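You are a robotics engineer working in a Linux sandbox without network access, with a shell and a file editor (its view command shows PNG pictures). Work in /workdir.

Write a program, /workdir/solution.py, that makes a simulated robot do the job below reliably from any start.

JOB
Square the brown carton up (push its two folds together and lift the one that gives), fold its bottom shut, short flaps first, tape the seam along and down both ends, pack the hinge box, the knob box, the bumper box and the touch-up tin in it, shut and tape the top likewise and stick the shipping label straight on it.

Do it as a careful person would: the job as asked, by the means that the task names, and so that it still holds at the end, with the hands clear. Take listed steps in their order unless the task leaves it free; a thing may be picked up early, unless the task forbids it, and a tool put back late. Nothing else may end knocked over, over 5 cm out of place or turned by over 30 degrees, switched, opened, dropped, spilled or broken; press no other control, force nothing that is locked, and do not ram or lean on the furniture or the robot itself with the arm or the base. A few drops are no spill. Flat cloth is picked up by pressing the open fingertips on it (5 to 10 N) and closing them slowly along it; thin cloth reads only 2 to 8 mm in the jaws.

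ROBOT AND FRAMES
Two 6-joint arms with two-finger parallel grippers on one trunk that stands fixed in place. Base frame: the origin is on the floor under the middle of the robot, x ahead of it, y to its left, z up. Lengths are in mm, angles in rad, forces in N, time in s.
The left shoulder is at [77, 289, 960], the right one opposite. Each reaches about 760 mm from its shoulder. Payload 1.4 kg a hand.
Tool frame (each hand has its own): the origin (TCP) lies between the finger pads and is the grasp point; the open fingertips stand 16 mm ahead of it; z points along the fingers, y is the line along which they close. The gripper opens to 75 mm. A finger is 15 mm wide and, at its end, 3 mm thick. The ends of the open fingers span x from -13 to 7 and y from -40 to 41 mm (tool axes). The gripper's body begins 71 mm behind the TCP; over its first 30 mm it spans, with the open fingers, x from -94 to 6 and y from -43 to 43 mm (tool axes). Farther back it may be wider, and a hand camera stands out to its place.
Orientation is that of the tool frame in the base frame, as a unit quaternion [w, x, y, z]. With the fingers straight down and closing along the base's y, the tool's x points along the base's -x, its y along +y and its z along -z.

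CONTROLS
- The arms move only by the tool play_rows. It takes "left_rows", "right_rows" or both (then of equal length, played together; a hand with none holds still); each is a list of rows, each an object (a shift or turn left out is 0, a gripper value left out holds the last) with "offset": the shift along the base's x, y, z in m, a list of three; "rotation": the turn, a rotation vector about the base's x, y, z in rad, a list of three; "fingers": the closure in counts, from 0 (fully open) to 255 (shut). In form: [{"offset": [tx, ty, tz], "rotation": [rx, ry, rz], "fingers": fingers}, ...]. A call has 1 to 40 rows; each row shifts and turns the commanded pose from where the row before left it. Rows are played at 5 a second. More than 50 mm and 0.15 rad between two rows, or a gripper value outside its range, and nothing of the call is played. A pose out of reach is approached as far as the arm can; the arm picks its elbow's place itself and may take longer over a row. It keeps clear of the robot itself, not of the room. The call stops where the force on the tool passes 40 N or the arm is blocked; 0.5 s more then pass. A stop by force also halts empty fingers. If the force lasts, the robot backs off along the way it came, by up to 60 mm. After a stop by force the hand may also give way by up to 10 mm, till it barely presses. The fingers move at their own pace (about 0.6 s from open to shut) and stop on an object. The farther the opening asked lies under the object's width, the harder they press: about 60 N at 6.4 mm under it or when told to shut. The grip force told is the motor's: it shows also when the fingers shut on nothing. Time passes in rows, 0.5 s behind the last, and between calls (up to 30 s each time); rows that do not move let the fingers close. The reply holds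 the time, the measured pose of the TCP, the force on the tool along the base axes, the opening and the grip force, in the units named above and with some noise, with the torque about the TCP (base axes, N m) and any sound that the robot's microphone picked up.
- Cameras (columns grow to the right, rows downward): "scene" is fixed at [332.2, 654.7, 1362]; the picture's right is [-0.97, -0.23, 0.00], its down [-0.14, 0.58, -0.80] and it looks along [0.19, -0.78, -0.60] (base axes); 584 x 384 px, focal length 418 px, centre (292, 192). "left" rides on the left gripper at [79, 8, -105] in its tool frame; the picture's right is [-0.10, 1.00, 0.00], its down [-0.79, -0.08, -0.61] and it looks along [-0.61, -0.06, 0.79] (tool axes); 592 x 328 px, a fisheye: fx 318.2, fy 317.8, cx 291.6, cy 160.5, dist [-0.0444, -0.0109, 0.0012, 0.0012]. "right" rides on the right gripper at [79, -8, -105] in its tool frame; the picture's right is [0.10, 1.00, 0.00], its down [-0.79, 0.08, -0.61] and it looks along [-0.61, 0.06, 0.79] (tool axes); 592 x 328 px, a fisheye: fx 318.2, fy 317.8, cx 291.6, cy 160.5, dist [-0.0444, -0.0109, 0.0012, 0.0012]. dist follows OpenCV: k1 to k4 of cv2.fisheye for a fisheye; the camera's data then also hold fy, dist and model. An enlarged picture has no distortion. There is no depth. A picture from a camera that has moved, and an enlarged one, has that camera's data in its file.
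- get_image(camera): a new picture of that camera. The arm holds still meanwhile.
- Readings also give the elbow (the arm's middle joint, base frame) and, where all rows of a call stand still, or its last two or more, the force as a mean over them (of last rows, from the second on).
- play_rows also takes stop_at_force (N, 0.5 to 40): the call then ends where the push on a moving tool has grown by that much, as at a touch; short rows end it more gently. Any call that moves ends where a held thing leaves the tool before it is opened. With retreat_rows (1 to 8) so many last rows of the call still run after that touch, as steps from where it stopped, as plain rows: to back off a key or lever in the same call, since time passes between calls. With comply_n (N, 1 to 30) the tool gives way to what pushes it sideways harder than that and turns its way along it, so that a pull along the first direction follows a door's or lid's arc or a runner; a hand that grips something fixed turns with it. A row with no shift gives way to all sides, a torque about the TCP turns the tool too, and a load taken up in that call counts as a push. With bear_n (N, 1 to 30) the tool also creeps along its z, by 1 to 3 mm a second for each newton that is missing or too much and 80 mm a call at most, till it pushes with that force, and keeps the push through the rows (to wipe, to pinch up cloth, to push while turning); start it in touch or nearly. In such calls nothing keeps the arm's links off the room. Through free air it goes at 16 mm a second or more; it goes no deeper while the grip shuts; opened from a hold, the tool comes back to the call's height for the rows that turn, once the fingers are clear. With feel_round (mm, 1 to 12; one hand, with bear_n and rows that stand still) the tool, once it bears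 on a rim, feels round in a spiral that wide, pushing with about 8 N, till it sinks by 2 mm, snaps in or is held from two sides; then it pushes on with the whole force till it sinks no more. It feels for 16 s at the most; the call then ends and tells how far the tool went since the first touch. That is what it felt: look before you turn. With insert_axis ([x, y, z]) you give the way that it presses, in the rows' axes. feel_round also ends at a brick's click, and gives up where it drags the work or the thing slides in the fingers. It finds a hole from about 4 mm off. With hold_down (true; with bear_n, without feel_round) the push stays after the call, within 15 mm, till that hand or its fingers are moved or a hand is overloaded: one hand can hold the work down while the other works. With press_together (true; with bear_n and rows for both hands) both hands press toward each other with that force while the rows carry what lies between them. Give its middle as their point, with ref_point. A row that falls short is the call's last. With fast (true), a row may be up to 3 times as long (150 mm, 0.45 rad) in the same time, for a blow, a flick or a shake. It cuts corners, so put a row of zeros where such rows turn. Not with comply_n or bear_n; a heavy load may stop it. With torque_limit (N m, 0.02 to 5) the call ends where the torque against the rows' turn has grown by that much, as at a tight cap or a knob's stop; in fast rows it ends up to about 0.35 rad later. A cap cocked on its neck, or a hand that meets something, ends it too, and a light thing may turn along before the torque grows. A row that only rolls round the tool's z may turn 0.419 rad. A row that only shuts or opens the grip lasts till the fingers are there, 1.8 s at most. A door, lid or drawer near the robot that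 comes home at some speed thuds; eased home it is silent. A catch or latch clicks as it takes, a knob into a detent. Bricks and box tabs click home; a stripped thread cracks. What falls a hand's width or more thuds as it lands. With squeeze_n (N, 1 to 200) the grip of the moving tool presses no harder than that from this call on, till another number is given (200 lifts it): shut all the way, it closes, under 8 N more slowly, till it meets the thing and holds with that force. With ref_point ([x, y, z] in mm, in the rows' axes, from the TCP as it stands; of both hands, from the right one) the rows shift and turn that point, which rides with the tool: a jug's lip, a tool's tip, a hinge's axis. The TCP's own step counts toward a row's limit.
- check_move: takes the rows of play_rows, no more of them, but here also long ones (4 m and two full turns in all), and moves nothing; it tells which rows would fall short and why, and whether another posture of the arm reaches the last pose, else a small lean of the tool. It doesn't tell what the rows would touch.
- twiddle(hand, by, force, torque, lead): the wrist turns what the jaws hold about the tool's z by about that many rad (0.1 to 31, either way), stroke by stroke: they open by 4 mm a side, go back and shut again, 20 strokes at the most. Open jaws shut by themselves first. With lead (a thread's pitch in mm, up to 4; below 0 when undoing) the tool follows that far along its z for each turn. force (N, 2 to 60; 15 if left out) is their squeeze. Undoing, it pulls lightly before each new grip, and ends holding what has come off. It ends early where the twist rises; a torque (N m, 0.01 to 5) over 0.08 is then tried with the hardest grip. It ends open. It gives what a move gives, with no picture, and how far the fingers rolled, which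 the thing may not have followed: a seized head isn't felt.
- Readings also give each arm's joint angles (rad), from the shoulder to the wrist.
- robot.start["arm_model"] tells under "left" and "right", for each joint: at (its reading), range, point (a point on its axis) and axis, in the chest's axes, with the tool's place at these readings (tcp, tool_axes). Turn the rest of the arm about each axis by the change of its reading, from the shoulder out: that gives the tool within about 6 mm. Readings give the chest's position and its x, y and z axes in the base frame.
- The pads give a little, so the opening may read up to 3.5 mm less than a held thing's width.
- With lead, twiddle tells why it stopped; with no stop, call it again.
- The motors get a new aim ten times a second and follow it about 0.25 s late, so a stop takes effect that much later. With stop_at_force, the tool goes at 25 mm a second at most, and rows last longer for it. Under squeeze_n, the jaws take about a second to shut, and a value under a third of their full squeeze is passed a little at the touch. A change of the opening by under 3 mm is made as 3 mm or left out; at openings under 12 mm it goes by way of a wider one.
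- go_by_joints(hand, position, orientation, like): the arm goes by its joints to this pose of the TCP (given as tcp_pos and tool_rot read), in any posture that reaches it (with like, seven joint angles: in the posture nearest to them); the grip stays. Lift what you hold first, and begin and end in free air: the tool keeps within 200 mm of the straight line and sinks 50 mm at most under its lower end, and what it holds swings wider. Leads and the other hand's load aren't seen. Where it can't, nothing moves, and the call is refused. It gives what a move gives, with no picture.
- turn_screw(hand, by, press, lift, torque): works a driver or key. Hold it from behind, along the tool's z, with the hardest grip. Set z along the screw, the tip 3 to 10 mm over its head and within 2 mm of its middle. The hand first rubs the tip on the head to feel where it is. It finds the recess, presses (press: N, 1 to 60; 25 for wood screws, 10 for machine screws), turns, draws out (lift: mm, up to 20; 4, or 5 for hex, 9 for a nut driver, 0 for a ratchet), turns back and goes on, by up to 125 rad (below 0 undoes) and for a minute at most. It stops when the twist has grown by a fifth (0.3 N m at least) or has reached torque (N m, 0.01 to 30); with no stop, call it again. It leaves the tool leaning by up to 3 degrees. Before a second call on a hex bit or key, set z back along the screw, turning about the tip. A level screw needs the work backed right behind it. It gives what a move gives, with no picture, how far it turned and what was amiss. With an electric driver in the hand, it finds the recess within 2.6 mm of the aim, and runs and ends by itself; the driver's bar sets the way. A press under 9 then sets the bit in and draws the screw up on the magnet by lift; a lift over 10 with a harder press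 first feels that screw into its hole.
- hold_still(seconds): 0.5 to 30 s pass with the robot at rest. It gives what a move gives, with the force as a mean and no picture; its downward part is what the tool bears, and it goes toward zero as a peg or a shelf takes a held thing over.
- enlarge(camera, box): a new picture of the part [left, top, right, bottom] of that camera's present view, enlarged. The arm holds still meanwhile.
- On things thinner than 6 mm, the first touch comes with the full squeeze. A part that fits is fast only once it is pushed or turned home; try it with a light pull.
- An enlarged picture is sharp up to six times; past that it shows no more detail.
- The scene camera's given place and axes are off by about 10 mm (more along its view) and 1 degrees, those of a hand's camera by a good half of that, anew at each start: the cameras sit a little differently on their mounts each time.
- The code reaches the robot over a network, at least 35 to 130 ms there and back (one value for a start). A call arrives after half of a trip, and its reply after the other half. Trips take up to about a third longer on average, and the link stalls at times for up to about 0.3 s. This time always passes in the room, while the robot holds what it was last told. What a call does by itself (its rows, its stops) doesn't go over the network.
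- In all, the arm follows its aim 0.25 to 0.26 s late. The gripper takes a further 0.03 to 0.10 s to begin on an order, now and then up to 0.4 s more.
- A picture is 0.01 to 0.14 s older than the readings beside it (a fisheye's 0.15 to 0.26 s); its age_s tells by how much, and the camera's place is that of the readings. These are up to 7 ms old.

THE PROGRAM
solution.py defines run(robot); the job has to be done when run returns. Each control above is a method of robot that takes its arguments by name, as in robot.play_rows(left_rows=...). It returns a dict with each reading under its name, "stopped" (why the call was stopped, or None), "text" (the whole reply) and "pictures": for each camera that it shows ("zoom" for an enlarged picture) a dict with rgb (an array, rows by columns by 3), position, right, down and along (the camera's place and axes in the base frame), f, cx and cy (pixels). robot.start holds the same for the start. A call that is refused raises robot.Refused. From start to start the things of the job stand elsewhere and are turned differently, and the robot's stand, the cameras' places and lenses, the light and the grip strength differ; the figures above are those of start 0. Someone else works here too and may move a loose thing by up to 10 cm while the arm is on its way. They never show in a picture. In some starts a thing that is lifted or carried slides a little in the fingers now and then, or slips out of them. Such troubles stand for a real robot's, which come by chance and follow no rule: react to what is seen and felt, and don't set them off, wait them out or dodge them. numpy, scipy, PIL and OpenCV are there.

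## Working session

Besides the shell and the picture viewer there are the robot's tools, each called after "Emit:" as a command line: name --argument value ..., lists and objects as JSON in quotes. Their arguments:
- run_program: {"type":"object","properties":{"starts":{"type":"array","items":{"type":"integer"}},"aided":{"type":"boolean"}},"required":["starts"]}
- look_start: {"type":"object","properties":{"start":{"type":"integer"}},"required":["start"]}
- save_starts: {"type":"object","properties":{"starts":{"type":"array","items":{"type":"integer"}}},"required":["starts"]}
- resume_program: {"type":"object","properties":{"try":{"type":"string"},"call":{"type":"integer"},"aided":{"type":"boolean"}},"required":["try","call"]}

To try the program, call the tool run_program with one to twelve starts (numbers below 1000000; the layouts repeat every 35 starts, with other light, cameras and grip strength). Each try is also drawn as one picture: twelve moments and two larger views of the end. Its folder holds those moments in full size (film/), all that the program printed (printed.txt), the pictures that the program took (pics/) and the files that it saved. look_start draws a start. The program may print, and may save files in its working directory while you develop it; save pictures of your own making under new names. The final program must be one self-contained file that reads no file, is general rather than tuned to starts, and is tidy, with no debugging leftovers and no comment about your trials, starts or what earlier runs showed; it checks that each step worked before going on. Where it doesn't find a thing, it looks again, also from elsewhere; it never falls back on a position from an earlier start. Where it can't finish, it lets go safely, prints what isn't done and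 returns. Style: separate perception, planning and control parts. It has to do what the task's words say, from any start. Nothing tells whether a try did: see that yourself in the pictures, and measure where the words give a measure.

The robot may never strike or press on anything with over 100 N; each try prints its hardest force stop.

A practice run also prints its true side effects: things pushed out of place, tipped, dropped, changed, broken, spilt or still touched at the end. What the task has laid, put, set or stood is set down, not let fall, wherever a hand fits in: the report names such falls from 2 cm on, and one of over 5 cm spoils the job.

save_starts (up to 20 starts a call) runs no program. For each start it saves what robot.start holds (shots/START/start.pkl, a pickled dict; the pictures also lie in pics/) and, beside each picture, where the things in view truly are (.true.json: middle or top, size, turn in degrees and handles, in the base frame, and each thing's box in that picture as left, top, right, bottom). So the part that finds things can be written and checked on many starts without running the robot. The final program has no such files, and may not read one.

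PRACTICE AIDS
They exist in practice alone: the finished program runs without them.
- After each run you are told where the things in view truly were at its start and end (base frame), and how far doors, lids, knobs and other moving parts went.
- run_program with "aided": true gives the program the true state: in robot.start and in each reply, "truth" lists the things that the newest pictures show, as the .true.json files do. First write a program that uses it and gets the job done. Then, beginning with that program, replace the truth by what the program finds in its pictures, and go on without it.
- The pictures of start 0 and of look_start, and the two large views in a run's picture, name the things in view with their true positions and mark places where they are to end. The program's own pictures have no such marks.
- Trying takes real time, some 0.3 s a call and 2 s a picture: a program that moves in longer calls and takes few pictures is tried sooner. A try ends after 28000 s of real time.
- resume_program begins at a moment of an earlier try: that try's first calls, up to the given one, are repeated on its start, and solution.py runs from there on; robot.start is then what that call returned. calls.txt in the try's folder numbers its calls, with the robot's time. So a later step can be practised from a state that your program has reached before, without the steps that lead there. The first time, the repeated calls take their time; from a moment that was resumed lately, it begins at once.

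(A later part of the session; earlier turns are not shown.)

```bash
cd /workdir && grep -B6 -A1 FAIL /tmp/dry22/log.txt | sed 's/  */ /g' | cut -c1-110; grep "MOVE" /tmp/dry22/log.txt | grep reloc | sed 's/  */ /g'; NODRY=1 ./mk all; (P=1 ./dryall >/dev/null 2>&1 &)
```

```text
#309 t0.0 r aim [ 559. -188. 752.] err [0.9 1.8 2.3] [-0.2 -0.3 0.4] P [ 0.3 -0.4 -3.4] w 65 g 33
#311 t0.0 r aim [ 559. -188. 752.] err [1. 1.9 2.5] [-0.2 -0.3 0.4] P [ 0.4 -0.4 -4. ] w 65 g 36
#312 t0.0 r aim [ 559. -188. 752.] err [1. 2.3 2.7] [-0.2 -0.4 0.4] P [ 0.5 -0.5 -4.8] w 65 g 38
#313 t0.0 r aim [ 559. -188. 752.] err [0.3 1.6 1. ] [-0.2 -0.2 0.3] P [-0.6 0.1 2.4] w 65 g 15
#314 t0.0 r aim [ 559. -188. 752.] err [0.3 1.6 1. ] [-0.2 -0.2 0.3] P [-0.6 0.1 2.4] w 43.5 g 15
#315 t0.0 r aim [ 559. -188. 782.] err [-0.9 2.2 -1. ] [-0.4 0. 0.5] P [ 0.4 -0.6 -3.8] w 43.5 g 18
FAIL there is no free way for the right arm 6 ['pack_good', 'stow_good', 'travel', 'travel']
#316 t0.0 l aim [ 237.9 490. 1088.7] err [-0.3 0. -0.2] [-0.1 -0.1 0. ] P [ 0.2 0.1 -1. ] w 75 g 0
 MOVE hinge box relocation [ 423. -132. 762.] 36 [ 367. -380. 762.] 0
 MOVE knob box relocation [522. -55. 765.] 100 [ 367. -300. 765.] 0
 MOVE bumper box relocation [ 485.9 -133. 754. ] 8 [ 559. -188. 754.] 120
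```

Emit:
run_program --starts '[39,55,57,52,63,38,61,64,49,67]' --aided true

```text
start 39: the program ran to its end; ended at 1682 s after 878 calls; force stops 0; side effects: none; picture: runs/070_start39/film.png
truly, at the start (base frame, mm): hinge box middle [661.0, 69.0, 762.0], turned 80.0 degrees; brown carton inside top [391.0, 286.0, 828.0], turned -91.0 degrees; knob box middle [325.0, -275.0, 765.0], turned -120.0 degrees; bumper box middle [569.0, -33.0, 754.0], turned 172.0 degrees; touch-up tin middle [426.0, -254.0, 758.0], turned 24.0 degrees; shipping label middle [664.0, -146.0, 815.0], turned -101.0 degrees; orange profile block middle [320.0, -458.0, 761.0], turned -90.0 degrees; green profile block middle [370.0, -400.0, 761.0], turned -90.0 degrees; brown carton front bottom flap middle [342.0, 287.0, 742.0], turned to 0.0 degrees (shut 90.0, open 0.0); brown carton left bottom flap middle [347.0, 322.0, 749.0], turned to 0.0 degrees (shut 90.0, open 0.0); brown carton back bottom flap middle [339.0, 117.0, 752.0], turned to 0.0 degrees (shut 90.0, open 0.0); red profile block middle [430.0, -458.0, 761.0], turned -90.0 degrees; brown carton left wall middle [437.0, 321.0, 749.0], turned to 2.0 degrees (shut 90.0, open 0.0); brown carton right bottom flap middle [343.0, 82.0, 745.0], turned to -0.0 degrees (shut 90.0, open 0.0); brown carton back wall middle [433.0, 116.0, 752.0], turned to 178.0 degrees (shut 90.0, open 0.0); yellow profile block middle [490.0, -400.0, 761.0], turned -90.0 degrees
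truly, at the end (base frame, mm): brown carton middle [442.0, -33.0, 792.0], turned -157.0 degrees; shipping label middle [430.0, 11.0, 845.0], turned -68.0 degrees; green profile block middle [370.0, -400.0, 761.0], turned -90.0 degrees; orange profile block middle [320.0, -458.0, 761.0], turned -90.0 degrees; red profile block middle [430.0, -458.0, 761.0], turned -90.0 degrees; yellow profile block middle [490.0, -400.0, 761.0], turned -90.0 degrees; brown carton right top flap middle [338.0, 16.0, 833.0], turned to 98.2 degrees (shut 90.0, open 0.0); brown carton front top flap middle [425.0, 7.0, 843.0], turned to 90.5 degrees (shut 90.0, open 0.0); purple profile block middle [540.0, -458.0, 761.0], turned -90.0 degrees; brown carton right wall middle [298.0, 0.0, 792.0], turned to 91.6 degrees (shut 90.0, open 0.0); red tape gun middle [459.0, 503.0, 769.0], turned 5.0 degrees
truly, parts that move: brown carton front bottom flap turns from 90 (shut) to 0 (open) degrees: 0 at the start, -0.4 to 90.4 on the way, 90 at the end; brown carton left bottom flap turns from 90 (shut) to 0 (open) degrees: 0 at the start, 0 to 161.9 on the way, 89.7 at the end; brown carton back bottom flap turns from 90 (shut) to 0 (open) degrees: 0 at the start, 0 to 90.5 on the way, 90 at the end; brown carton left wall turns from 90 (shut) to 0 (open) degrees: 2 at the start, 2 to 135 on the way, 91.6 at the end; brown carton right bottom flap turns from 90 (shut) to 0 (open) degrees: -0 at the start, -0 to 155.9 on the way, 89.7 at the end; brown carton back wall turns from 90 (shut) to 0 (open) degrees: 178 at the start, 45 to 178 on the way, 88.4 at the end; brown carton right wall turns from 90 (shut) to 0 (open) degrees: 2 at the start, 2 to 135 on the way, 91.6 at the end; brown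 carton front top flap turns from 90 (shut) to 0 (open) degrees: 0 at the start, -0.3 to 90.5 on the way, 90.5 at the end
Trouble: the bumper box was missed.

start 55: the program ran to its end; ended at 1854 s after 973 calls; force stops 1, the hardest at 40 N; side effects: none; picture: runs/070_start55/film.png
truly, at the start (base frame, mm): brown carton middle [372.0, 197.0, 742.0], turned -80.0 degrees; hinge box middle [393.0, -162.0, 762.0], turned 168.0 degrees; brown carton inside top [328.0, 190.0, 828.0], turned -80.0 degrees; knob box middle [392.0, -357.0, 765.0], turned 179.0 degrees; bumper box middle [603.0, -41.0, 754.0], turned 100.0 degrees; touch-up tin middle [603.0, 62.0, 758.0], turned -29.0 degrees; shipping label middle [641.0, -207.0, 815.0], turned -98.0 degrees; brown carton back bottom flap middle [308.0, 14.0, 752.0], turned to 0.0 degrees (shut 90.0, open 0.0); brown carton back wall middle [401.0, 30.0, 752.0], turned to 178.0 degrees (shut 90.0, open 0.0); brown carton front bottom flap middle [280.0, 182.0, 742.0], turned to 0.0 degrees (shut 90.0, open 0.0); brown carton left bottom flap middle [278.0, 217.0, 749.0], turned to 0.0 degrees (shut 90.0, open 0.0); brown carton left wall middle [366.0, 232.0, 749.0], turned to 2.0 degrees (shut 90.0, open 0.0); brown carton back top flap middle [493.0, 46.0, 752.0], turned to 0.0 degrees (shut 90.0, open 0.0); brown carton left top flap middle [455.0, 247.0, 749.0], turned to 0.0 degrees (shut 90.0, open 0.0); brown carton front top flap middle [465.0, 213.0, 742.0], turned to 0.0 degrees (shut 90.0, open 0.0); green profile block middle [420.0, -450.0, 761.0], turned -90.0 degrees
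truly, at the end (base frame, mm): brown carton middle [452.0, -35.0, 792.0], turned -154.0 degrees; shipping label middle [432.0, -5.0, 845.0], turned -67.0 degrees; green profile block middle [420.0, -450.0, 761.0], turned -90.0 degrees; orange profile block middle [370.0, -508.0, 761.0], turned -90.0 degrees; red tape gun middle [462.0, 454.0, 769.0], turned 13.0 degrees; brown carton right top flap middle [339.0, 9.0, 836.0], turned to 94.7 degrees (shut 90.0, open 0.0); red profile block middle [480.0, -508.0, 761.0], turned -90.0 degrees; brown carton right wall middle [301.0, -11.0, 792.0], turned to 87.7 degrees (shut 90.0, open 0.0); yellow profile block middle [540.0, -450.0, 761.0], turned -90.0 degrees; brown carton front top flap middle [433.0, 4.0, 843.0], turned to 90.4 degrees (shut 90.0, open 0.0)
truly, parts that move: brown carton back bottom flap turns from 90 (shut) to 0 (open) degrees: 0 at the start, 0 to 90.6 on the way, 90 at the end; brown carton back wall turns from 90 (shut) to 0 (open) degrees: 178 at the start, 45 to 178 on the way, 92.3 at the end; brown carton front bottom flap turns from 90 (shut) to 0 (open) degrees: 0 at the start, 0 to 90.7 on the way, 90 at the end; brown carton left bottom flap turns from 90 (shut) to 0 (open) degrees: 0 at the start, 0 to 163.1 on the way, 89.7 at the end; brown carton left wall turns from 90 (shut) to 0 (open) degrees: 2 at the start, 2 to 135 on the way, 87.7 at the end; brown carton back top flap turns from 90 (shut) to 0 (open) degrees: 0 at the start, -0.4 to 90.4 on the way, 90.1 at the end; brown carton left top flap turns from 90 (shut) to 0 (open) degrees: 0 at the start, 0 to 161.1 on the way, 97.3 at the end; brown carton front top flap turns from 90 (shut) to 0 (open) degrees: 0 at the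 start, -0.3 to 90.4 on the way, 90.4 at the end
Trouble: the tape has not taken on the carton's end.
Trouble: an arm was held up on its way.
Trouble: the tape gun has been moved.
Trouble: an arm was held up on its way.
Trouble: something is in the way of the hinge box.

start 57: the program ran to its end; ended at 1402 s after 718 calls; force stops 0; side effects: none; picture: runs/070_start57/film.png
truly, at the start (base frame, mm): hinge box middle [423.0, -132.0, 762.0], turned 36.0 degrees; brown carton inside top [451.0, 304.0, 828.0], turned -92.0 degrees; knob box middle [522.0, -55.0, 765.0], turned 100.0 degrees; bumper box middle [737.0, -73.0, 754.0], turned -17.0 degrees; touch-up tin middle [513.0, -281.0, 758.0], turned -50.0 degrees; shipping label middle [660.0, -196.0, 815.0], turned -114.0 degrees; brown carton back bottom flap middle [394.0, 136.0, 752.0], turned to 0.0 degrees (shut 90.0, open 0.0); orange profile block middle [420.0, -458.0, 761.0], turned -90.0 degrees; brown carton front bottom flap middle [402.0, 306.0, 742.0], turned to 0.0 degrees (shut 90.0, open 0.0); brown carton left bottom flap middle [407.0, 341.0, 749.0], turned to 0.0 degrees (shut 90.0, open 0.0); brown carton right bottom flap middle [397.0, 101.0, 745.0], turned to -0.0 degrees (shut 90.0, open 0.0); green profile block middle [470.0, -400.0, 761.0], turned -90.0 degrees; brown carton back wall middle [488.0, 132.0, 752.0], turned to 178.0 degrees (shut 90.0, open 0.0); brown carton left wall middle [497.0, 337.0, 749.0], turned to 2.0 degrees (shut 90.0, open 0.0); brown carton right wall middle [487.0, 97.0, 745.0], turned to 2.0 degrees (shut 90.0, open 0.0); red profile block middle [530.0, -458.0, 761.0], turned -90.0 degrees
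truly, at the end (base frame, mm): brown carton middle [488.0, 65.0, 792.0], turned -66.0 degrees; hinge box middle [368.0, -381.0, 762.0], turned 0.0 degrees; brown carton inside top [409.0, 30.0, 748.0], turned -66.0 degrees; knob box middle [461.0, 53.0, 771.0], turned 116.0 degrees; bumper box middle [490.0, -114.0, 754.0], turned 32.0 degrees; touch-up tin middle [513.0, -281.0, 758.0], turned -50.0 degrees; shipping label middle [660.0, -196.0, 815.0], turned -114.0 degrees; brown carton right top flap middle [460.0, -83.0, 882.0], turned to 1.3 degrees (shut 90.0, open 0.0); brown carton back top flap middle [333.0, -11.0, 886.0], turned to 1.1 degrees (shut 90.0, open 0.0); orange profile block middle [420.0, -458.0, 761.0], turned -90.0 degrees; green profile block middle [470.0, -400.0, 761.0], turned -90.0 degrees; brown carton right wall middle [460.0, -84.0, 792.0], turned to 87.9 degrees (shut 90.0, open 0.0); brown carton back wall middle [332.0, -12.0, 792.0], turned to 92.1 degrees (shut 90.0, open 0.0); red profile block middle [530.0, -458.0, 761.0], turned -90.0 degrees; brown carton left top flap middle [360.0, 137.0, 882.0], turned to 1.0 degrees (shut 90.0, open 0.0); yellow profile block middle [590.0, -400.0, 761.0], turned -90.0 degrees
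truly, parts that move: brown carton back bottom flap turns from 90 (shut) to 0 (open) degrees: 0 at the start, -1.4 to 90.4 on the way, 90.1 at the end; brown carton front bottom flap turns from 90 (shut) to 0 (open) degrees: 0 at the start, -1.1 to 90.5 on the way, 90.3 at the end; brown carton left bottom flap turns from 90 (shut) to 0 (open) degrees: 0 at the start, 0 to 162.1 on the way, 90 at the end; brown carton right bottom flap turns from 90 (shut) to 0 (open) degrees: -0 at the start, -0 to 153.9 on the way, 90 at the end; brown carton back wall turns from 90 (shut) to 0 (open) degrees: 178 at the start, 45 to 178 on the way, 92.1 at the end; brown carton left wall turns from 90 (shut) to 0 (open) degrees: 2 at the start, 2 to 135 on the way, 87.9 at the end; brown carton right wall turns from 90 (shut) to 0 (open) degrees: 2 at the start, 2 to 135 on the way, 87.9 at the end; brown carton back top flap turns from 90 (shut) to 0 (open) degrees: 0 at the start, 0 to 2.7 on the way, 1.1 at the end
Trouble: the hinge box has been moved.
Trouble: the bumper box is not to be found.
Trouble: the bumper box is not to be found.
Trouble: the bumper box is not to be found.
Trouble: the bumper box is not to be found.
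Trouble: the bumper box is not to be found.

start 52: the program ran to its end; ended at 1611 s after 829 calls; force stops 0; side effects: none; picture: runs/070_start52/film.png
truly, at the start (base frame, mm): hinge box middle [476.0, -197.0, 762.0], turned -139.0 degrees; brown carton inside top [412.0, 154.0, 828.0], turned -89.0 degrees; knob box middle [567.0, -355.0, 765.0], turned 106.0 degrees; bumper box middle [702.0, -87.0, 754.0], turned -73.0 degrees; touch-up tin middle [372.0, -322.0, 758.0], turned -172.0 degrees; shipping label middle [665.0, -210.0, 815.0], turned -90.0 degrees; orange profile block middle [370.0, -508.0, 761.0], turned -90.0 degrees; green profile block middle [420.0, -450.0, 761.0], turned -90.0 degrees; brown carton left bottom flap middle [366.0, 188.0, 749.0], turned to 0.0 degrees (shut 90.0, open 0.0); brown carton front bottom flap middle [363.0, 153.0, 742.0], turned to 0.0 degrees (shut 90.0, open 0.0); brown carton left wall middle [456.0, 190.0, 749.0], turned to 2.0 degrees (shut 90.0, open 0.0); brown carton back bottom flap middle [366.0, -17.0, 752.0], turned to 0.0 degrees (shut 90.0, open 0.0); red profile block middle [480.0, -508.0, 761.0], turned -90.0 degrees; brown carton right bottom flap middle [371.0, -52.0, 745.0], turned to -0.0 degrees (shut 90.0, open 0.0); brown carton back wall middle [460.0, -15.0, 752.0], turned to 178.0 degrees (shut 90.0, open 0.0); yellow profile block middle [540.0, -450.0, 761.0], turned -90.0 degrees
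truly, at the end (base frame, mm): brown carton middle [453.0, -33.0, 792.0], turned -155.0 degrees; shipping label middle [435.0, 9.0, 845.0], turned -65.0 degrees; green profile block middle [420.0, -450.0, 761.0], turned -90.0 degrees; orange profile block middle [370.0, -508.0, 761.0], turned -90.0 degrees; red profile block middle [480.0, -508.0, 761.0], turned -90.0 degrees; brown carton right top flap middle [342.0, 13.0, 833.0], turned to 97.7 degrees (shut 90.0, open 0.0); yellow profile block middle [540.0, -450.0, 761.0], turned -90.0 degrees; brown carton right wall middle [304.0, -6.0, 792.0], turned to 88.0 degrees (shut 90.0, open 0.0); brown carton front top flap middle [435.0, 7.0, 843.0], turned to 90.5 degrees (shut 90.0, open 0.0)
truly, parts that move: brown carton left bottom flap turns from 90 (shut) to 0 (open) degrees: 0 at the start, 0 to 161.5 on the way, 89.7 at the end; brown carton front bottom flap turns from 90 (shut) to 0 (open) degrees: 0 at the start, 0 to 90.5 on the way, 90 at the end; brown carton left wall turns from 90 (shut) to 0 (open) degrees: 2 at the start, 2 to 135 on the way, 88 at the end; brown carton back bottom flap turns from 90 (shut) to 0 (open) degrees: 0 at the start, 0 to 90.5 on the way, 90 at the end; brown carton right bottom flap turns from 90 (shut) to 0 (open) degrees: -0 at the start, -0 to 159.5 on the way, 89.7 at the end; brown carton back wall turns from 90 (shut) to 0 (open) degrees: 178 at the start, 45 to 178 on the way, 92 at the end; brown carton left top flap turns from 90 (shut) to 0 (open) degrees: 0 at the start, 0 to 161.1 on the way, 97.4 at the end; brown carton right wall turns from 90 (shut) to 0 (open) degrees: 2 at the start, 2 to 135 on the way, 88 at the end
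Trouble: the bumper box has been moved.

start 63: the program ran to its end; ended at 1094 s after 552 calls; force stops 0; side effects: none; picture: runs/070_start63/film.png
truly, at the start (base frame, mm): hinge box middle [601.0, -407.0, 762.0], turned 10.0 degrees; brown carton inside top [460.0, 185.0, 828.0], turned -72.0 degrees; knob box middle [575.0, -127.0, 765.0], turned 0.0 degrees; bumper box middle [569.0, -233.0, 754.0], turned -24.0 degrees; touch-up tin middle [494.0, -345.0, 758.0], turned -119.0 degrees; shipping label middle [775.0, -266.0, 815.0], turned -99.0 degrees; brown carton left bottom flap middle [406.0, 205.0, 749.0], turned to 0.0 degrees (shut 90.0, open 0.0); brown carton front bottom flap middle [413.0, 170.0, 742.0], turned to 0.0 degrees (shut 90.0, open 0.0); orange profile block middle [470.0, -558.0, 761.0], turned -90.0 degrees; brown carton back bottom flap middle [465.0, 9.0, 752.0], turned to 0.0 degrees (shut 90.0, open 0.0); brown carton left wall middle [491.0, 233.0, 749.0], turned to 2.0 degrees (shut 90.0, open 0.0); green profile block middle [520.0, -500.0, 761.0], turned -90.0 degrees; brown carton right bottom flap middle [480.0, -24.0, 745.0], turned to -0.0 degrees (shut 90.0, open 0.0); brown carton back wall middle [554.0, 37.0, 752.0], turned to 178.0 degrees (shut 90.0, open 0.0); red profile block middle [580.0, -558.0, 761.0], turned -90.0 degrees; brown carton left top flap middle [577.0, 260.0, 749.0], turned to 0.0 degrees (shut 90.0, open 0.0)
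truly, at the end (base frame, mm): brown carton middle [405.0, 130.0, 876.0], turned -156.0 degrees; hinge box middle [563.0, -414.0, 762.0], turned 61.0 degrees; brown carton inside top [440.0, 50.0, 921.0], turned -156.0 degrees; knob box middle [419.0, -300.0, 765.0], turned 61.0 degrees; bumper box middle [424.0, -476.0, 754.0], turned 0.0 degrees; touch-up tin middle [562.0, -296.0, 758.0], turned -118.0 degrees; shipping label middle [775.0, -266.0, 815.0], turned -99.0 degrees; brown carton right wall middle [326.0, 0.0, 876.0], turned to 88.0 degrees (shut 90.0, open 0.0); brown carton right bottom flap middle [366.0, 16.0, 920.0], turned to 93.7 degrees (shut 90.0, open 0.0); brown carton back wall middle [470.0, -32.0, 876.0], turned to 92.0 degrees (shut 90.0, open 0.0); brown carton back bottom flap middle [453.0, 8.0, 927.0], turned to 90.4 degrees (shut 90.0, open 0.0); green profile block middle [520.0, -500.0, 761.0], turned -90.0 degrees; orange profile block middle [470.0, -558.0, 761.0], turned -90.0 degrees; brown carton right top flap middle [326.0, 0.0, 787.0], turned to 0.0 degrees (shut 90.0, open 0.0); brown carton back top flap middle [470.0, -31.0, 783.0], turned to 0.7 degrees (shut 90.0, open 0.0); brown carton front bottom flap middle [423.0, 90.0, 927.0], turned to 90.4 degrees (shut 90.0, open 0.0)
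truly, parts that move: brown carton left bottom flap turns from 90 (shut) to 0 (open) degrees: 0 at the start, 0 to 158.5 on the way, 95.7 at the end; brown carton front bottom flap turns from 90 (shut) to 0 (open) degrees: 0 at the start, -1.3 to 90.5 on the way, 90.4 at the end; brown carton back bottom flap turns from 90 (shut) to 0 (open) degrees: 0 at the start, -1.4 to 90.4 on the way, 90.4 at the end; brown carton left wall turns from 90 (shut) to 0 (open) degrees: 2 at the start, 2 to 135 on the way, 88 at the end; brown carton right bottom flap turns from 90 (shut) to 0 (open) degrees: -0 at the start, -0 to 154.9 on the way, 93.7 at the end; brown carton back wall turns from 90 (shut) to 0 (open) degrees: 178 at the start, 45 to 178 on the way, 92 at the end; brown carton left top flap turns from 90 (shut) to 0 (open) degrees: 0 at the start, 0 to 0.5 on the way, 0.4 at the end; brown carton front top flap turns from 90 (shut) to 0 (open) degrees: 0 at the start, 0 to 2 on the way, 0.6 at the end
Trouble: the carton has not rolled over.
Trouble: the tape gun's roller is stuck.
Trouble: the tape has not taken on the carton's end.
Trouble: the left hand cannot reach [ 683.  147. 1098.].
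Trouble: an arm was held up on its way.

start 38: the program ran to its end; ended at 1188 s after 637 calls; force stops 0; side effects: none; picture: runs/070_start38/film.png
truly, at the start (base frame, mm): brown carton middle [464.0, 142.0, 742.0], turned -103.0 degrees; hinge box middle [415.0, -220.0, 762.0], turned -132.0 degrees; brown carton inside top [421.0, 151.0, 828.0], turned -103.0 degrees; knob box middle [307.0, -166.0, 765.0], turned 161.0 degrees; bumper box middle [368.0, -339.0, 754.0], turned 54.0 degrees; touch-up tin middle [559.0, -402.0, 758.0], turned 153.0 degrees; shipping label middle [603.0, -248.0, 815.0], turned -105.0 degrees; orange profile block middle [320.0, -558.0, 761.0], turned -90.0 degrees; green profile block middle [370.0, -500.0, 761.0], turned -90.0 degrees; red profile block middle [430.0, -558.0, 761.0], turned -90.0 degrees; brown carton back bottom flap middle [335.0, -4.0, 752.0], turned to 0.0 degrees (shut 90.0, open 0.0); brown carton front bottom flap middle [373.0, 162.0, 742.0], turned to 0.0 degrees (shut 90.0, open 0.0); brown carton left bottom flap middle [384.0, 196.0, 749.0], turned to 0.0 degrees (shut 90.0, open 0.0); yellow profile block middle [490.0, -500.0, 761.0], turned -90.0 degrees; brown carton back wall middle [427.0, -24.0, 752.0], turned to 178.0 degrees (shut 90.0, open 0.0); brown carton right wall middle [419.0, -59.0, 745.0], turned to 2.0 degrees (shut 90.0, open 0.0)
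truly, at the end (base frame, mm): brown carton middle [378.0, 8.0, 742.0], turned -70.0 degrees; hinge box middle [268.0, -394.0, 762.0], turned -180.0 degrees; brown carton inside top [336.0, -7.0, 828.0], turned -70.0 degrees; knob box middle [284.0, -488.0, 765.0], turned -172.0 degrees; bumper box middle [368.0, -339.0, 754.0], turned 54.0 degrees; touch-up tin middle [559.0, -402.0, 758.0], turned 153.0 degrees; shipping label middle [603.0, -248.0, 815.0], turned -105.0 degrees; brown carton right bottom flap middle [364.0, -84.0, 830.0], turned to 91.9 degrees (shut 90.0, open 0.0); brown carton right wall middle [421.0, -109.0, 829.0], turned to 87.9 degrees (shut 90.0, open 0.0); brown carton back bottom flap middle [333.0, -15.0, 872.0], turned to 90.0 degrees (shut 90.0, open 0.0); green profile block middle [370.0, -500.0, 761.0], turned -90.0 degrees; brown carton back wall middle [380.0, 3.0, 915.0], turned to 92.1 degrees (shut 90.0, open 0.0); red tape gun middle [395.0, 469.0, 769.0], turned -31.0 degrees; orange profile block middle [320.0, -558.0, 761.0], turned -90.0 degrees; brown carton right top flap middle [506.0, -77.0, 828.0], turned to 0.6 degrees (shut 90.0, open 0.0); yellow profile block middle [490.0, -500.0, 761.0], turned -90.0 degrees
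truly, parts that move: brown carton back bottom flap turns from 90 (shut) to 0 (open) degrees: 0 at the start, 0 to 90.6 on the way, 90 at the end; brown carton front bottom flap turns from 90 (shut) to 0 (open) degrees: 0 at the start, 0 to 90.7 on the way, 90.2 at the end; brown carton left bottom flap turns from 90 (shut) to 0 (open) degrees: 0 at the start, 0 to 163.2 on the way, 94.8 at the end; brown carton back wall turns from 90 (shut) to 0 (open) degrees: 178 at the start, 45 to 178 on the way, 92.1 at the end; brown carton right wall turns from 90 (shut) to 0 (open) degrees: 2 at the start, 2 to 135 on the way, 87.9 at the end; brown carton left wall turns from 90 (shut) to 0 (open) degrees: 2 at the start, 2 to 135 on the way, 87.9 at the end; brown carton back top flap turns from 90 (shut) to 0 (open) degrees: 0 at the start, 0 to 2.2 on the way, 0.5 at the end; brown carton front top flap turns from 90 (shut) to 0 (open) degrees: 0 at the start, -0.1 to 1.9 on the way, 0.9 at the end
Trouble: the carton has not rolled over.
Trouble: an arm was held up on its way.
Trouble: an arm was held up on its way.
Trouble: an arm was held up on its way.
Trouble: an arm was held up on its way.

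start 61: the program ran to its end; ended at 1078 s after 536 calls; force stops 0; side effects: parcel hinges is still touched; picture: runs/070_start61/film.png
truly, at the start (base frame, mm): hinge box middle [475.0, -230.0, 762.0], turned 84.0 degrees; brown carton inside top [295.0, 49.0, 828.0], turned -100.0 degrees; knob box middle [270.0, -336.0, 765.0], turned -23.0 degrees; bumper box middle [269.0, -457.0, 754.0], turned 55.0 degrees; touch-up tin middle [589.0, -216.0, 758.0], turned -132.0 degrees; shipping label middle [481.0, -411.0, 815.0], turned -62.0 degrees; brown carton front bottom flap middle [246.0, 57.0, 742.0], turned to 0.0 degrees (shut 90.0, open 0.0); brown carton left bottom flap middle [256.0, 91.0, 749.0], turned to 0.0 degrees (shut 90.0, open 0.0); brown carton left wall middle [345.0, 75.0, 749.0], turned to 2.0 degrees (shut 90.0, open 0.0); brown carton back bottom flap middle [216.0, -110.0, 752.0], turned to 0.0 degrees (shut 90.0, open 0.0); brown carton back wall middle [308.0, -127.0, 752.0], turned to 178.0 degrees (shut 90.0, open 0.0); brown carton front top flap middle [431.0, 24.0, 742.0], turned to 0.0 degrees (shut 90.0, open 0.0); brown carton left top flap middle [433.0, 59.0, 749.0], turned to 0.0 degrees (shut 90.0, open 0.0); brown carton right bottom flap middle [213.0, -145.0, 745.0], turned to -0.0 degrees (shut 90.0, open 0.0); brown carton back top flap middle [400.0, -143.0, 752.0], turned to 0.0 degrees (shut 90.0, open 0.0); label feeder middle [503.0, -399.0, 777.0], turned -62.0 degrees
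truly, at the end (base frame, mm): brown carton middle [468.0, 15.0, 792.0], turned -66.0 degrees; hinge box middle [364.0, -463.0, 763.0], turned -120.0 degrees; knob box middle [444.0, 1.0, 771.0], turned -66.0 degrees; bumper box middle [332.0, -41.0, 758.0], turned -66.0 degrees; touch-up tin middle [367.0, -351.0, 758.0], turned -129.0 degrees; shipping label middle [481.0, -411.0, 815.0], turned -62.0 degrees; green profile block middle [320.0, -550.0, 761.0], turned -90.0 degrees; yellow profile block middle [440.0, -550.0, 761.0], turned -90.0 degrees; red profile block middle [380.0, -608.0, 761.0], turned -90.0 degrees; label feeder middle [503.0, -399.0, 777.0], turned -62.0 degrees; orange profile block middle [270.0, -608.0, 761.0], turned -90.0 degrees; purple profile block middle [490.0, -608.0, 761.0], turned -90.0 degrees; wooden kit tray middle [402.0, -774.0, 752.0], turned -90.0 degrees; brown carton right wall middle [437.0, -129.0, 792.0], turned to 91.5 degrees (shut 90.0, open 0.0); brown carton right top flap middle [437.0, -129.0, 882.0], turned to -0.0 degrees (shut 90.0, open 0.0); brown carton right bottom flap middle [421.0, -89.0, 746.0], turned to 90.0 degrees (shut 90.0, open 0.0)
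truly, parts that move: brown carton front bottom flap turns from 90 (shut) to 0 (open) degrees: 0 at the start, -0.3 to 90.5 on the way, 90.2 at the end; brown carton left bottom flap turns from 90 (shut) to 0 (open) degrees: 0 at the start, 0 to 159.4 on the way, 89.9 at the end; brown carton left wall turns from 90 (shut) to 0 (open) degrees: 2 at the start, 2 to 135 on the way, 91.5 at the end; brown carton back bottom flap turns from 90 (shut) to 0 (open) degrees: 0 at the start, 0 to 90.5 on the way, 90.1 at the end; brown carton back wall turns from 90 (shut) to 0 (open) degrees: 178 at the start, 45 to 178 on the way, 88.5 at the end; brown carton front top flap turns from 90 (shut) to 0 (open) degrees: 0 at the start, -1.8 to 1.3 on the way, -0.1 at the end; brown carton left top flap turns from 90 (shut) to 0 (open) degrees: 0 at the start, 0 to 0 on the way, 0 at the end; brown carton right bottom flap turns from 90 (shut) to 0 (open) degrees: -0 at the start, -0 to 161.1 on the way, 90 at the end
Trouble: something is in the way of the hinge box.
Trouble: something is in the way of the hinge box.
Trouble: the left hand cannot reach [ 227.  480. 1133.].
Trouble: the left hand cannot reach [ 228.  479. 1131.].

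start 64: the program ran to its end; ended at 707 s after 409 calls; force stops 3, the hardest at 40 N; side effects: none; picture: runs/070_start64/film.png
truly, at the start (base frame, mm): brown carton middle [333.0, 79.0, 742.0], turned 5.0 degrees; hinge box middle [403.0, -323.0, 762.0], turned 72.0 degrees; brown carton inside top [337.0, 34.0, 828.0], turned 5.0 degrees; knob box middle [277.0, -330.0, 765.0], turned -132.0 degrees; bumper box middle [605.0, -409.0, 754.0], turned 2.0 degrees; touch-up tin middle [419.0, -182.0, 758.0], turned -169.0 degrees; shipping label middle [521.0, -299.0, 815.0], turned -70.0 degrees; brown carton left wall middle [298.0, 76.0, 749.0], turned to 2.0 degrees (shut 90.0, open 0.0); brown carton left bottom flap middle [306.0, -14.0, 749.0], turned to 0.0 degrees (shut 90.0, open 0.0); brown carton front bottom flap middle [341.0, -15.0, 742.0], turned to 0.0 degrees (shut 90.0, open 0.0); brown carton left top flap middle [291.0, 165.0, 749.0], turned to 0.0 degrees (shut 90.0, open 0.0); brown carton front top flap middle [325.0, 172.0, 742.0], turned to 0.0 degrees (shut 90.0, open 0.0); brown carton back wall middle [503.0, 93.0, 752.0], turned to 178.0 degrees (shut 90.0, open 0.0); brown carton back bottom flap middle [511.0, 0.0, 752.0], turned to 0.0 degrees (shut 90.0, open 0.0); label feeder middle [546.0, -290.0, 777.0], turned -70.0 degrees; brown carton back top flap middle [494.0, 187.0, 752.0], turned to 0.0 degrees (shut 90.0, open 0.0)
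truly, at the end (base frame, mm): brown carton middle [427.0, 108.0, 742.0], turned -90.0 degrees; hinge box middle [225.0, -471.0, 762.0], turned 90.0 degrees; brown carton inside top [383.0, 108.0, 828.0], turned -90.0 degrees; knob box middle [277.0, -330.0, 765.0], turned -132.0 degrees; bumper box middle [388.0, -461.0, 754.0], turned -89.0 degrees; touch-up tin middle [305.0, -487.0, 758.0], turned 108.0 degrees; shipping label middle [521.0, -299.0, 815.0], turned -70.0 degrees; label feeder middle [546.0, -290.0, 777.0], turned -70.0 degrees; brown carton right bottom flap middle [337.0, -97.0, 745.0], turned to -0.0 degrees (shut 90.0, open 0.0); green profile block middle [320.0, -550.0, 761.0], turned -90.0 degrees; brown carton back bottom flap middle [334.0, -62.0, 751.0], turned to 0.4 degrees (shut 90.0, open 0.0); brown carton right wall middle [427.0, -97.0, 745.0], turned to 2.0 degrees (shut 90.0, open 0.0); yellow profile block middle [440.0, -550.0, 761.0], turned -90.0 degrees; brown carton back wall middle [427.0, -62.0, 752.0], turned to 178.0 degrees (shut 90.0, open 0.0); orange profile block middle [270.0, -608.0, 761.0], turned -90.0 degrees; red profile block middle [380.0, -608.0, 761.0], turned -90.0 degrees
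truly, parts that move: brown carton left wall turns from 90 (shut) to 0 (open) degrees: 2 at the start, 2 to 2 on the way, 2 at the end; brown carton left bottom flap turns from 90 (shut) to 0 (open) degrees: 0 at the start, 0 to 0 on the way, 0 at the end; brown carton front bottom flap turns from 90 (shut) to 0 (open) degrees: 0 at the start, 0 to 0.1 on the way, 0.1 at the end; brown carton left top flap turns from 90 (shut) to 0 (open) degrees: 0 at the start, 0 to 0.4 on the way, 0.3 at the end; brown carton front top flap turns from 90 (shut) to 0 (open) degrees: 0 at the start, 0 to 0 on the way, 0 at the end; brown carton back wall turns from 90 (shut) to 0 (open) degrees: 178 at the start, 178 to 178 on the way, 178 at the end; brown carton back bottom flap turns from 90 (shut) to 0 (open) degrees: 0 at the start, 0 to 0.5 on the way, 0.4 at the end; brown carton back top flap turns from 90 (shut) to 0 (open) degrees: 0 at the start, -0.8 to 0 on the way, -0.8 at the end
Trouble: the bumper box was missed.
Trouble: an arm was held up on its way.
Trouble: the carton does not stay square.
Trouble: an arm was held up on its way.
Trouble: an arm was held up on its way.

start 49: the program ran to its end; ended at 1630 s after 867 calls; force stops 0; side effects: none; picture: runs/070_start49/film.png
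truly, at the start (base frame, mm): hinge box middle [575.0, -438.0, 762.0], turned -21.0 degrees; brown carton inside top [480.0, 105.0, 828.0], turned -90.0 degrees; knob box middle [442.0, -261.0, 765.0], turned 44.0 degrees; bumper box middle [561.0, -321.0, 754.0], turned -11.0 degrees; touch-up tin middle [714.0, -90.0, 758.0], turned -74.0 degrees; shipping label middle [715.0, -310.0, 815.0], turned -90.0 degrees; brown carton front bottom flap middle [431.0, 105.0, 742.0], turned to 0.0 degrees (shut 90.0, open 0.0); brown carton left bottom flap middle [435.0, 140.0, 749.0], turned to 0.0 degrees (shut 90.0, open 0.0); brown carton back bottom flap middle [431.0, -65.0, 752.0], turned to 0.0 degrees (shut 90.0, open 0.0); brown carton left wall middle [525.0, 140.0, 749.0], turned to 2.0 degrees (shut 90.0, open 0.0); brown carton right bottom flap middle [435.0, -100.0, 745.0], turned to -0.0 degrees (shut 90.0, open 0.0); brown carton back wall middle [525.0, -65.0, 752.0], turned to 178.0 degrees (shut 90.0, open 0.0); orange profile block middle [420.0, -608.0, 761.0], turned -90.0 degrees; green profile block middle [470.0, -550.0, 761.0], turned -90.0 degrees; brown carton left top flap middle [615.0, 140.0, 749.0], turned to 0.0 degrees (shut 90.0, open 0.0); brown carton front top flap middle [619.0, 105.0, 742.0], turned to 0.0 degrees (shut 90.0, open 0.0)
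truly, at the end (base frame, mm): brown carton middle [458.0, -31.0, 792.0], turned -158.0 degrees; shipping label middle [440.0, 6.0, 845.0], turned -70.0 degrees; brown carton right top flap middle [349.0, 20.0, 838.0], turned to 91.3 degrees (shut 90.0, open 0.0); brown carton front top flap middle [441.0, 9.0, 843.0], turned to 90.4 degrees (shut 90.0, open 0.0); green profile block middle [470.0, -550.0, 761.0], turned -90.0 degrees; brown carton right wall middle [309.0, 3.0, 792.0], turned to 87.8 degrees (shut 90.0, open 0.0); orange profile block middle [420.0, -608.0, 761.0], turned -90.0 degrees
truly, parts that move: brown carton front bottom flap turns from 90 (shut) to 0 (open) degrees: 0 at the start, -1.7 to 90.7 on the way, 90 at the end; brown carton left bottom flap turns from 90 (shut) to 0 (open) degrees: 0 at the start, 0 to 158.7 on the way, 89.7 at the end; brown carton back bottom flap turns from 90 (shut) to 0 (open) degrees: 0 at the start, -1.5 to 90.7 on the way, 90 at the end; brown carton left wall turns from 90 (shut) to 0 (open) degrees: 2 at the start, 2 to 135 on the way, 87.8 at the end; brown carton right bottom flap turns from 90 (shut) to 0 (open) degrees: -0 at the start, -0 to 162.7 on the way, 89.7 at the end; brown carton back wall turns from 90 (shut) to 0 (open) degrees: 178 at the start, 45 to 178 on the way, 92.2 at the end; brown carton left top flap turns from 90 (shut) to 0 (open) degrees: 0 at the start, 0 to 160.8 on the way, 97.2 at the end; brown carton front top flap turns from 90 (shut) to 0 (open) degrees: 0 at the start, 0 to 90.4 on the way, 90.4 at the end

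start 67: the program ran to its end; ended at 1817 s after 957 calls; force stops 0; side effects: none; picture: runs/070_start67/film.png
truly, at the start (base frame, mm): brown carton middle [455.0, 199.0, 742.0], turned -86.0 degrees; hinge box middle [508.0, -151.0, 762.0], turned -164.0 degrees; brown carton inside top [411.0, 196.0, 828.0], turned -86.0 degrees; knob box middle [369.0, -141.0, 765.0], turned -148.0 degrees; bumper box middle [606.0, -339.0, 754.0], turned 18.0 degrees; touch-up tin middle [477.0, -362.0, 758.0], turned -110.0 degrees; shipping label middle [726.0, -201.0, 815.0], turned -90.0 degrees; orange profile block middle [370.0, -508.0, 761.0], turned -90.0 degrees; green profile block middle [420.0, -450.0, 761.0], turned -90.0 degrees; brown carton back bottom flap middle [372.0, 23.0, 752.0], turned to 0.0 degrees (shut 90.0, open 0.0); brown carton right bottom flap middle [378.0, -12.0, 745.0], turned to -0.0 degrees (shut 90.0, open 0.0); brown carton front bottom flap middle [361.0, 193.0, 742.0], turned to 0.0 degrees (shut 90.0, open 0.0); red profile block middle [480.0, -508.0, 761.0], turned -90.0 degrees; brown carton left bottom flap middle [363.0, 228.0, 749.0], turned to 0.0 degrees (shut 90.0, open 0.0); brown carton back wall middle [466.0, 29.0, 752.0], turned to 178.0 degrees (shut 90.0, open 0.0); brown carton right wall middle [468.0, -6.0, 745.0], turned to 2.0 degrees (shut 90.0, open 0.0)
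truly, at the end (base frame, mm): brown carton middle [442.0, -36.0, 792.0], turned -158.0 degrees; shipping label middle [429.0, 3.0, 845.0], turned -70.0 degrees; green profile block middle [420.0, -450.0, 761.0], turned -90.0 degrees; orange profile block middle [370.0, -508.0, 761.0], turned -90.0 degrees; brown carton right top flap middle [337.0, 15.0, 834.0], turned to 96.3 degrees (shut 90.0, open 0.0); red profile block middle [480.0, -508.0, 761.0], turned -90.0 degrees; brown carton front top flap middle [426.0, 4.0, 843.0], turned to 90.6 degrees (shut 90.0, open 0.0); yellow profile block middle [540.0, -450.0, 761.0], turned -90.0 degrees; brown carton right wall middle [297.0, -1.0, 792.0], turned to 90.1 degrees (shut 90.0, open 0.0); red tape gun middle [494.0, 445.0, 769.0], turned -4.0 degrees
truly, parts that move: brown carton back bottom flap turns from 90 (shut) to 0 (open) degrees: 0 at the start, 0 to 90.7 on the way, 90 at the end; brown carton right bottom flap turns from 90 (shut) to 0 (open) degrees: -0 at the start, -0 to 158.5 on the way, 89.8 at the end; brown carton front bottom flap turns from 90 (shut) to 0 (open) degrees: 0 at the start, -0.5 to 90.7 on the way, 90 at the end; brown carton left bottom flap turns from 90 (shut) to 0 (open) degrees: 0 at the start, 0 to 162.1 on the way, 89.7 at the end; brown carton back wall turns from 90 (shut) to 0 (open) degrees: 178 at the start, 45 to 178 on the way, 89.9 at the end; brown carton right wall turns from 90 (shut) to 0 (open) degrees: 2 at the start, 2 to 135 on the way, 90.1 at the end; brown carton left wall turns from 90 (shut) to 0 (open) degrees: 2 at the start, 2 to 135 on the way, 90.1 at the end; brown carton left top flap turns from 90 (shut) to 0 (open) degrees: 0 at the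 start, 0 to 161 on the way, 97.4 at the end
Trouble: the tape has not taken on the carton's end.
Trouble: something is in the way of the hinge box.
Trouble: an arm was held up on its way.
```

```bash
cd /workdir; for s in 64 38 63 61 57; do echo "--- $s"; awk '/^#[0-9]/{n=$1} /FAIL|STOP|ERROR|GAVE/{print n,$0}' runs/070_start$s/log.txt | sed 's/  */ /g' | cut -c1-135 | head -7; done; grep -c . /tmp/dryall.txt; grep -v "done 23 rows [0-9]* calls [0-9]* cpu [0-9]* *$" /tmp/dryall.txt | sed 's/rows.*cpu [0-9]*//' | cut -c1-170
```

```text
--- 64
#204 FAIL the bumper box was missed 4 ['gather_goods', 'relocate_good', 'take_good']
#257 STOP 258 stopped in row 3 (right hand): the force on the tool passed its limit at 40 N (the readings are from after the stop); the
#257 FAIL an arm was held up on its way 8 ['square_up', 'open_carton', 'break_folds', 'move']
#320 FAIL the carton does not stay square 2 ['square_up']
#361 STOP 362 stopped in row 3 (right hand): the force on the tool passed its limit at 40 N (the readings are from after the stop); the
#361 FAIL an arm was held up on its way 8 ['square_up', 'open_carton', 'break_folds', 'move']
#394 STOP 399 stopped in row 4 (right hand): the force on the tool passed its limit at 40 N (the readings are from after the stop); the
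--- 38
#420 FAIL the carton has not rolled over 2 ['roll_over']
#491 STOP 493 stopped in row 2 (right hand): the arm was blocked; the commanded pose is now the measured one [(([ 189.3, 495. , 1067.7]
#491 FAIL an arm was held up on its way 7 ['pack_good', 'stow_good', 'settle', 'play']
#534 STOP 535 stopped in row 1 (right hand): the arm was blocked; the commanded pose is now the measured one [(([ 189.3, 495. , 1067.7]
#534 FAIL an arm was held up on its way 7 ['pack_good', 'stow_good', 'settle', 'play']
#576 STOP 577 stopped in row 4 (right hand): the arm was blocked; the commanded pose is now the measured one [(([ 189.3, 495. , 1067.7]
#576 FAIL an arm was held up on its way 7 ['pack_good', 'stow_good', 'settle', 'play']
--- 63
#253 FAIL the carton has not rolled over 2 ['roll_over']
#408 FAIL the tape gun's roller is stuck 4 ['tape_seam', 'finish_tape', 'creep']
#455 FAIL the tape has not taken on the carton's end 3 ['tape_seam', 'start_tape']
#531 FAIL the left hand cannot reach [ 683. 147. 1098.] 10 ['tape_seam', 'finish_tape', 'roll', 'move']
#534 FAIL an arm was held up on its way 8 ['let_go', 'lay_gun', 'travel', 'travel']
#534 GAVE UP
--- 61
#527 FAIL something is in the way of the hinge box 4 ['pack_good', 'stow_good', 'leave_good']
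#536 FAIL something is in the way of the hinge box 4 ['let_go', 'lay_good', 'leave_good']
#536 FAIL the left hand cannot reach [ 227. 480. 1133.] 9 ['let_go', 'back_off', 'move', 'play']
#536 FAIL the left hand cannot reach [ 228. 479. 1131.] 9 ['let_go', 'back_off', 'move', 'play']
#536 GAVE UP
#536 ERROR ^^^^^^^^^^^^^^^^^^^^^^
--- 57
#75 FAIL the hinge box has been moved 6 ['clear_table', 'gather_goods', 'relocate_good', 'take_good']
#472 FAIL the bumper box is not to be found 4 ['gather_goods', 'drag_good', 'search']
#634 FAIL the bumper box is not to be found 6 ['pack_good', 'gather_goods', 'drag_good', 'approach']
#660 FAIL the bumper box is not to be found 6 ['pack_good', 'gather_goods', 'drag_good', 'approach']
#686 FAIL the bumper box is not to be found 6 ['pack_good', 'gather_goods', 'drag_good', 'approach']
#712 FAIL the bumper box is not to be found 6 ['pack_good', 'gather_goods', 'drag_good', 'approach']
#712 GAVE UP
35
1 done 23  13 roll_over: HITl tape  -1.02 | 19 fold_flap: EASE -0.07 
2 done 23  13 roll_over: EASE 0.19 HITl tape  -7 
3 done 23  19 fold_flap: EASE -0.07 
6 done 23  8 fold_flap: EASE -0.07 
7 done 23  13 roll_over: EASE 0.19 HITl tape  -12 
8 done 23  13 roll_over: HITl tape  0.63 
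9 done 23  5 gather_go: BODY -0.02 | 19 fold_flap: EASE -0.07 
10 done 23  13 roll_over: HITl tape  -1.67 | 19 fold_flap: EASE -0.07 
11 done 23  19 fold_flap: EASE -0.08 
12 done 23  2 clear_tab: HITr clutt -4 BODY -0.98 | 16 pack_good: BODY -0.81 HITr clutt -4 
13 done 23  13 roll_over: EASE 0.18 HITl tape  -12 
15 done 23  13 roll_over: HITr hinge -4 
16 done 23  19 fold_flap: EASE -0.08 
17 done 23  19 fold_flap: EASE -0.07 
18 done 23  8 fold_flap: EASE -0.07 | 19 fold_flap: EASE -0.07 
21 done 23  22 stick_lab: EASE 0.1 TIGHTr 0.02 
25 done 23  2 clear_tab: HITr clutt -8 BODY -1.39 | 13 roll_over: HITl tape  -8 | 16 pack_good: BODY -0.81 HITr clutt -4 
27 done 23  13 roll_over: HITr touch -0.28 | 19 fold_flap: EASE -0.07 
28 done 23  8 fold_flap: EASE -1.75 TIGHTr 0.03 | 19 fold_flap: EASE -0.07 
29 done 23  2 clear_tab: BODY -1.62 | 6 square_up: HITr label -14 | 13 roll_over: EASE -0.35 HITr label -13 | 17 pack_good: BODY -0.49 
30 done 23  17 pack_good: HITr label 0.46 
33 done 23  13 roll_over: HITl tape  -6 
```

```bash
cd /workdir && W=118 ./lg 070_start64 248 258 " r aim|FC|BARE|LEAN" ; W=118 ./lg 070_start64 290 316 " r aim|POP|T#" | cut -c1-118; ls runs/070_start64/st/v02[45]*; grep -E "^(258|362|399)\b" runs/070_start64/calls.txt | cut -c1-250
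```

```text
#249 t417.4 r aim [417.4 -190.9 761.7] err [-9. 0.7 18.2] [-0.1 1.3 0.4] P [2.1 4.3 -8.7] w 14.0 g 30
#251 t419.5 r aim [417.4 -190.9 761.7] err [-9. 1.8 20.9] [2.4 2.3 -0.5] P [3.2 6.5 -14.6] w 13.7 g 39
#252 t420.5 r aim [417.4 -190.9 761.7] err [-7.4 2.5 21.3] [2.5 2.4 -0.9] P [3. 6.5 -14.8] w 13.6 g 44
#253 t421.5 r aim [417.4 -190.9 761.7] err [-7.2 2.5 21.2] [2.3 2.2 -0.9] P [2.6 6.8 -16.8] w 13.4 g 48
#254 t422.7 r aim [417.4 -190.9 753.9] err [-7.1 2.4 28.4] [2.1 2.3 -0.7] P [3.1 8.4 -19.8] w 13.4 g 55
#255 t424.5 r aim [417.4 -190.9 749.9] err [-7.1 2.1 31.7] [2. 2.2 -0.7] P [3.3 9.1 -23.3] w 13.3 g 63
#256 t425.9 r aim [417.4 -182.9 749.9] err [-6.1 -5.6 29.8] [-0.1 2.1 -1.7] P [3.5 12.3 -22.2] w 13.7 g 54
#257 t427.5 r aim [417.4 -182.9 749.9] err [-5.4 -5.7 29.9] [-0.2 2.3 -2.5] P [3.4 17.2 -21.7] w 14.0 g 54
#290 t490.3 r aim [420.8 -190.3 809.7] err [-2.2 1.7 -3.1] [0.3 0.6 -0.1] P [-0.1 -0.8 0.7] w 14.5 g 14
#295 t494.4 r aim [420.8 -190.3 761.7] err [-5.3 1.3 18.6] [0.2 1.3 0.2] P [1.8 3.9 -8.5] w 14.2 g 33
#297 t496.5 r aim [420.8 -190.3 761.7] err [-4.4 1.5 19.5] [1.5 1.1 -0.1] P [2.1 6.6 -14.4] w 13.8 g 47
#298 t497.5 r aim [420.8 -190.3 761.7] err [-4.1 1.8 19.1] [1.5 0.7 -0.] P [1.8 5.8 -15.2] w 13.7 g 49
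#299 t498.5 r aim [420.8 -190.3 761.7] err [-3.6 2.4 19.] [1.5 0.9 -0.5] P [1.6 5.9 -15.6] w 13.7 g 50
#300 t499.7 r aim [420.8 -190.3 753.9] err [-3.6 2.4 26.7] [1.5 1. -0.6] P [2.1 7.5 -18.8] w 13.7 g 57
#301 t501.9 r aim [420.8 -190.3 749.9] err [-4.2 2.8 30.7] [1.5 1. -0.6] P [2.9 4. -12.5] w 13.6 g 43
#302 t503.3 r aim [420.7 -182.3 749.9] err [-2.1 -4.2 29.7] [0.5 1.3 -2.] P [2.6 11.2 -21.4] w 13.9 g 56
#303 t504.9 r aim [420.7 -182.3 749.9] err [-0.7 -4. 30.3] [0.3 1.6 -3.1] P [2.3 16. -20.9] w 14.2 g 56
#304 t506.5 r aim [420.7 -181.1 764.4] err [-7.3 25.8 10.3] [1.8 0.7 1.] P [0.4 3.5 -5.1] w 14.5 g 5
 POP 7 53.97021305100403 [-3. 365.1 -34.]
 T#304 BBF=0 FBF=0 LBF=0 RBF=-0 BTF=-1 LTF=0 BW=178 LW=2 RW=2 C=[424.0, 94.0, 742.0] yaw -88.0 tilt 0
#305 t508.5 r aim [420.7 -181.1 764.4] err [-13.4 58.2 25.7] [9.1 1.5 2.6] P [0.1 4.2 -4.3] w 14.5 g 6
 POP 16 83.87351150353196 [-1. 306. -39.8]
 T#305 BBF=0 FBF=0 LBF=0 RBF=0 BTF=-1 LTF=0 BW=178 LW=2 RW=2 C=[423.0, 67.0, 745.0] yaw -87.0 tilt 2
#306 t509.9 r aim [420.6 -178.7 779.] err [-14.4 55.2 11.8] [9.6 1.8 2.3] P [-0.4 0.8 -2.2] w 14.5 g 6
 POP (12,) 83.61939046364122 [-0.3 306.5 -40.1]
 T#306 BBF=0 FBF=0 LBF=0 RBF=0 BTF=-1 LTF=0 BW=178 LW=2 RW=2 C=[423.0, 67.0, 745.0] yaw -87.0 tilt 2
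#307 t511.4 r aim [420.6 -174.1 796.2] err [-18. 53.3 -0.4] [9.4 3.4 2.2] P [0. -0.1 -0.4] w 14.5 g 17
 POP (18,) 84.58206808675081 [3.3 303.6 -45.2]
 T#307 BBF=0 FBF=0 LBF=0 RBF=-0 BTF=-1 LTF=0 BW=178 LW=2 RW=2 C=[423.0, 67.0, 745.0] yaw -87.0 tilt 2
#308 t513.3 r aim [420.3 -151.7 841.2] err [-7.7 14.1 -17.2] [1.7 1.9 0.6] P [0. -0.2 -0.4] w 14.5 g 18
 POP (25, 35) 62.31460857229632 [-3.1 343.5 -79.9]
 T#308 BBF=0 FBF=0 LBF=0 RBF=-0 BTF=-1 LTF=0 BW=178 LW=2 RW=2 C=[423.0, 67.0, 742.0] yaw -87.0 tilt 0
#309 t516.2 r aim [419.7 -108.3 897.8] err [-1.5 13.1 -20.1] [1. 1.4 0.5] P [0.1 0.2 -0.9] w 14.5 g 17
 POP (35, 45, 55, 65) 83.15275645492768 [-4.3 286.2 -119.5]
 T#309 BBF=0 FBF=0 LBF=0 BTF=-1 FTF=0 LTF=0 BW=178 LW=2 RW=2 C=[423.0, 67.0, 742.0] yaw -87.0 tilt 0
#310 t518.5 r aim [419.5 -93.8 913.1] err [-1.7 13.2 -23.4] [0.6 1.3 0.6] P [0.1 -0.3 -0.] w 14.5 g 5
 POP (75, 85, 95) 110.42198018562146 [-4.6 202.1 -131.]
 T#310 BBF=0 FBF=0 LBF=0 BTF=-1 FTF=0 LTF=0 BW=178 LW=2 RW=2 C=[423.0, 67.0, 742.0] yaw -87.0 tilt 0
#311 t520.1 r aim [419.3 -80.1 905.4] err [-0.8 12.2 -24.4] [0.2 1.1 0.5] P [0. -0.3 0.2] w 14.5 g 10
 POP (102, 108) 122.05404805445816 [-6.7 167. -123.5]
 T#311 BBF=0 FBF=0 LBF=0 BTF=-1 FTF=0 LTF=0 BW=178 LW=2 RW=2 C=[423.0, 67.0, 742.0] yaw -87.0 tilt 0
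#312 t522.0 r aim [419.2 -74.5 903.4] err [3.5 -2.8 -34.3] [-3.4 0.7 -0.2] P [-2.1 -2.6 5.2] w 14.5 g 8
#314 t528.6 r aim [418.1 8.3 838.8] err [-8.9 -9.9 -38.9] [-4.6 1.8 0.1] P [-0.8 -2.4 7.7] w 14.5 g 11
 T#315 BBF=0 FBF=0 LBF=0 BTF=-1 FTF=0 LTF=0 BW=178 LW=2 RW=2 C=[423.0, 67.0, 742.0] yaw -87.0 tilt 0
#316 t539.8 r aim [420.1 -136.6 933.7] err [-1.3 -5.7 -22.6] [-2.4 1.7 -0.5] P [0.2 0.2 0.5] w 14.5 g 16
runs/070_start64/st/v0242.pkl
runs/070_start64/st/v0246.pkl
runs/070_start64/st/v0248.pkl
258 428.7 s play_rows
362 623.8 s play_rows
399 690.3 s play_rows
```

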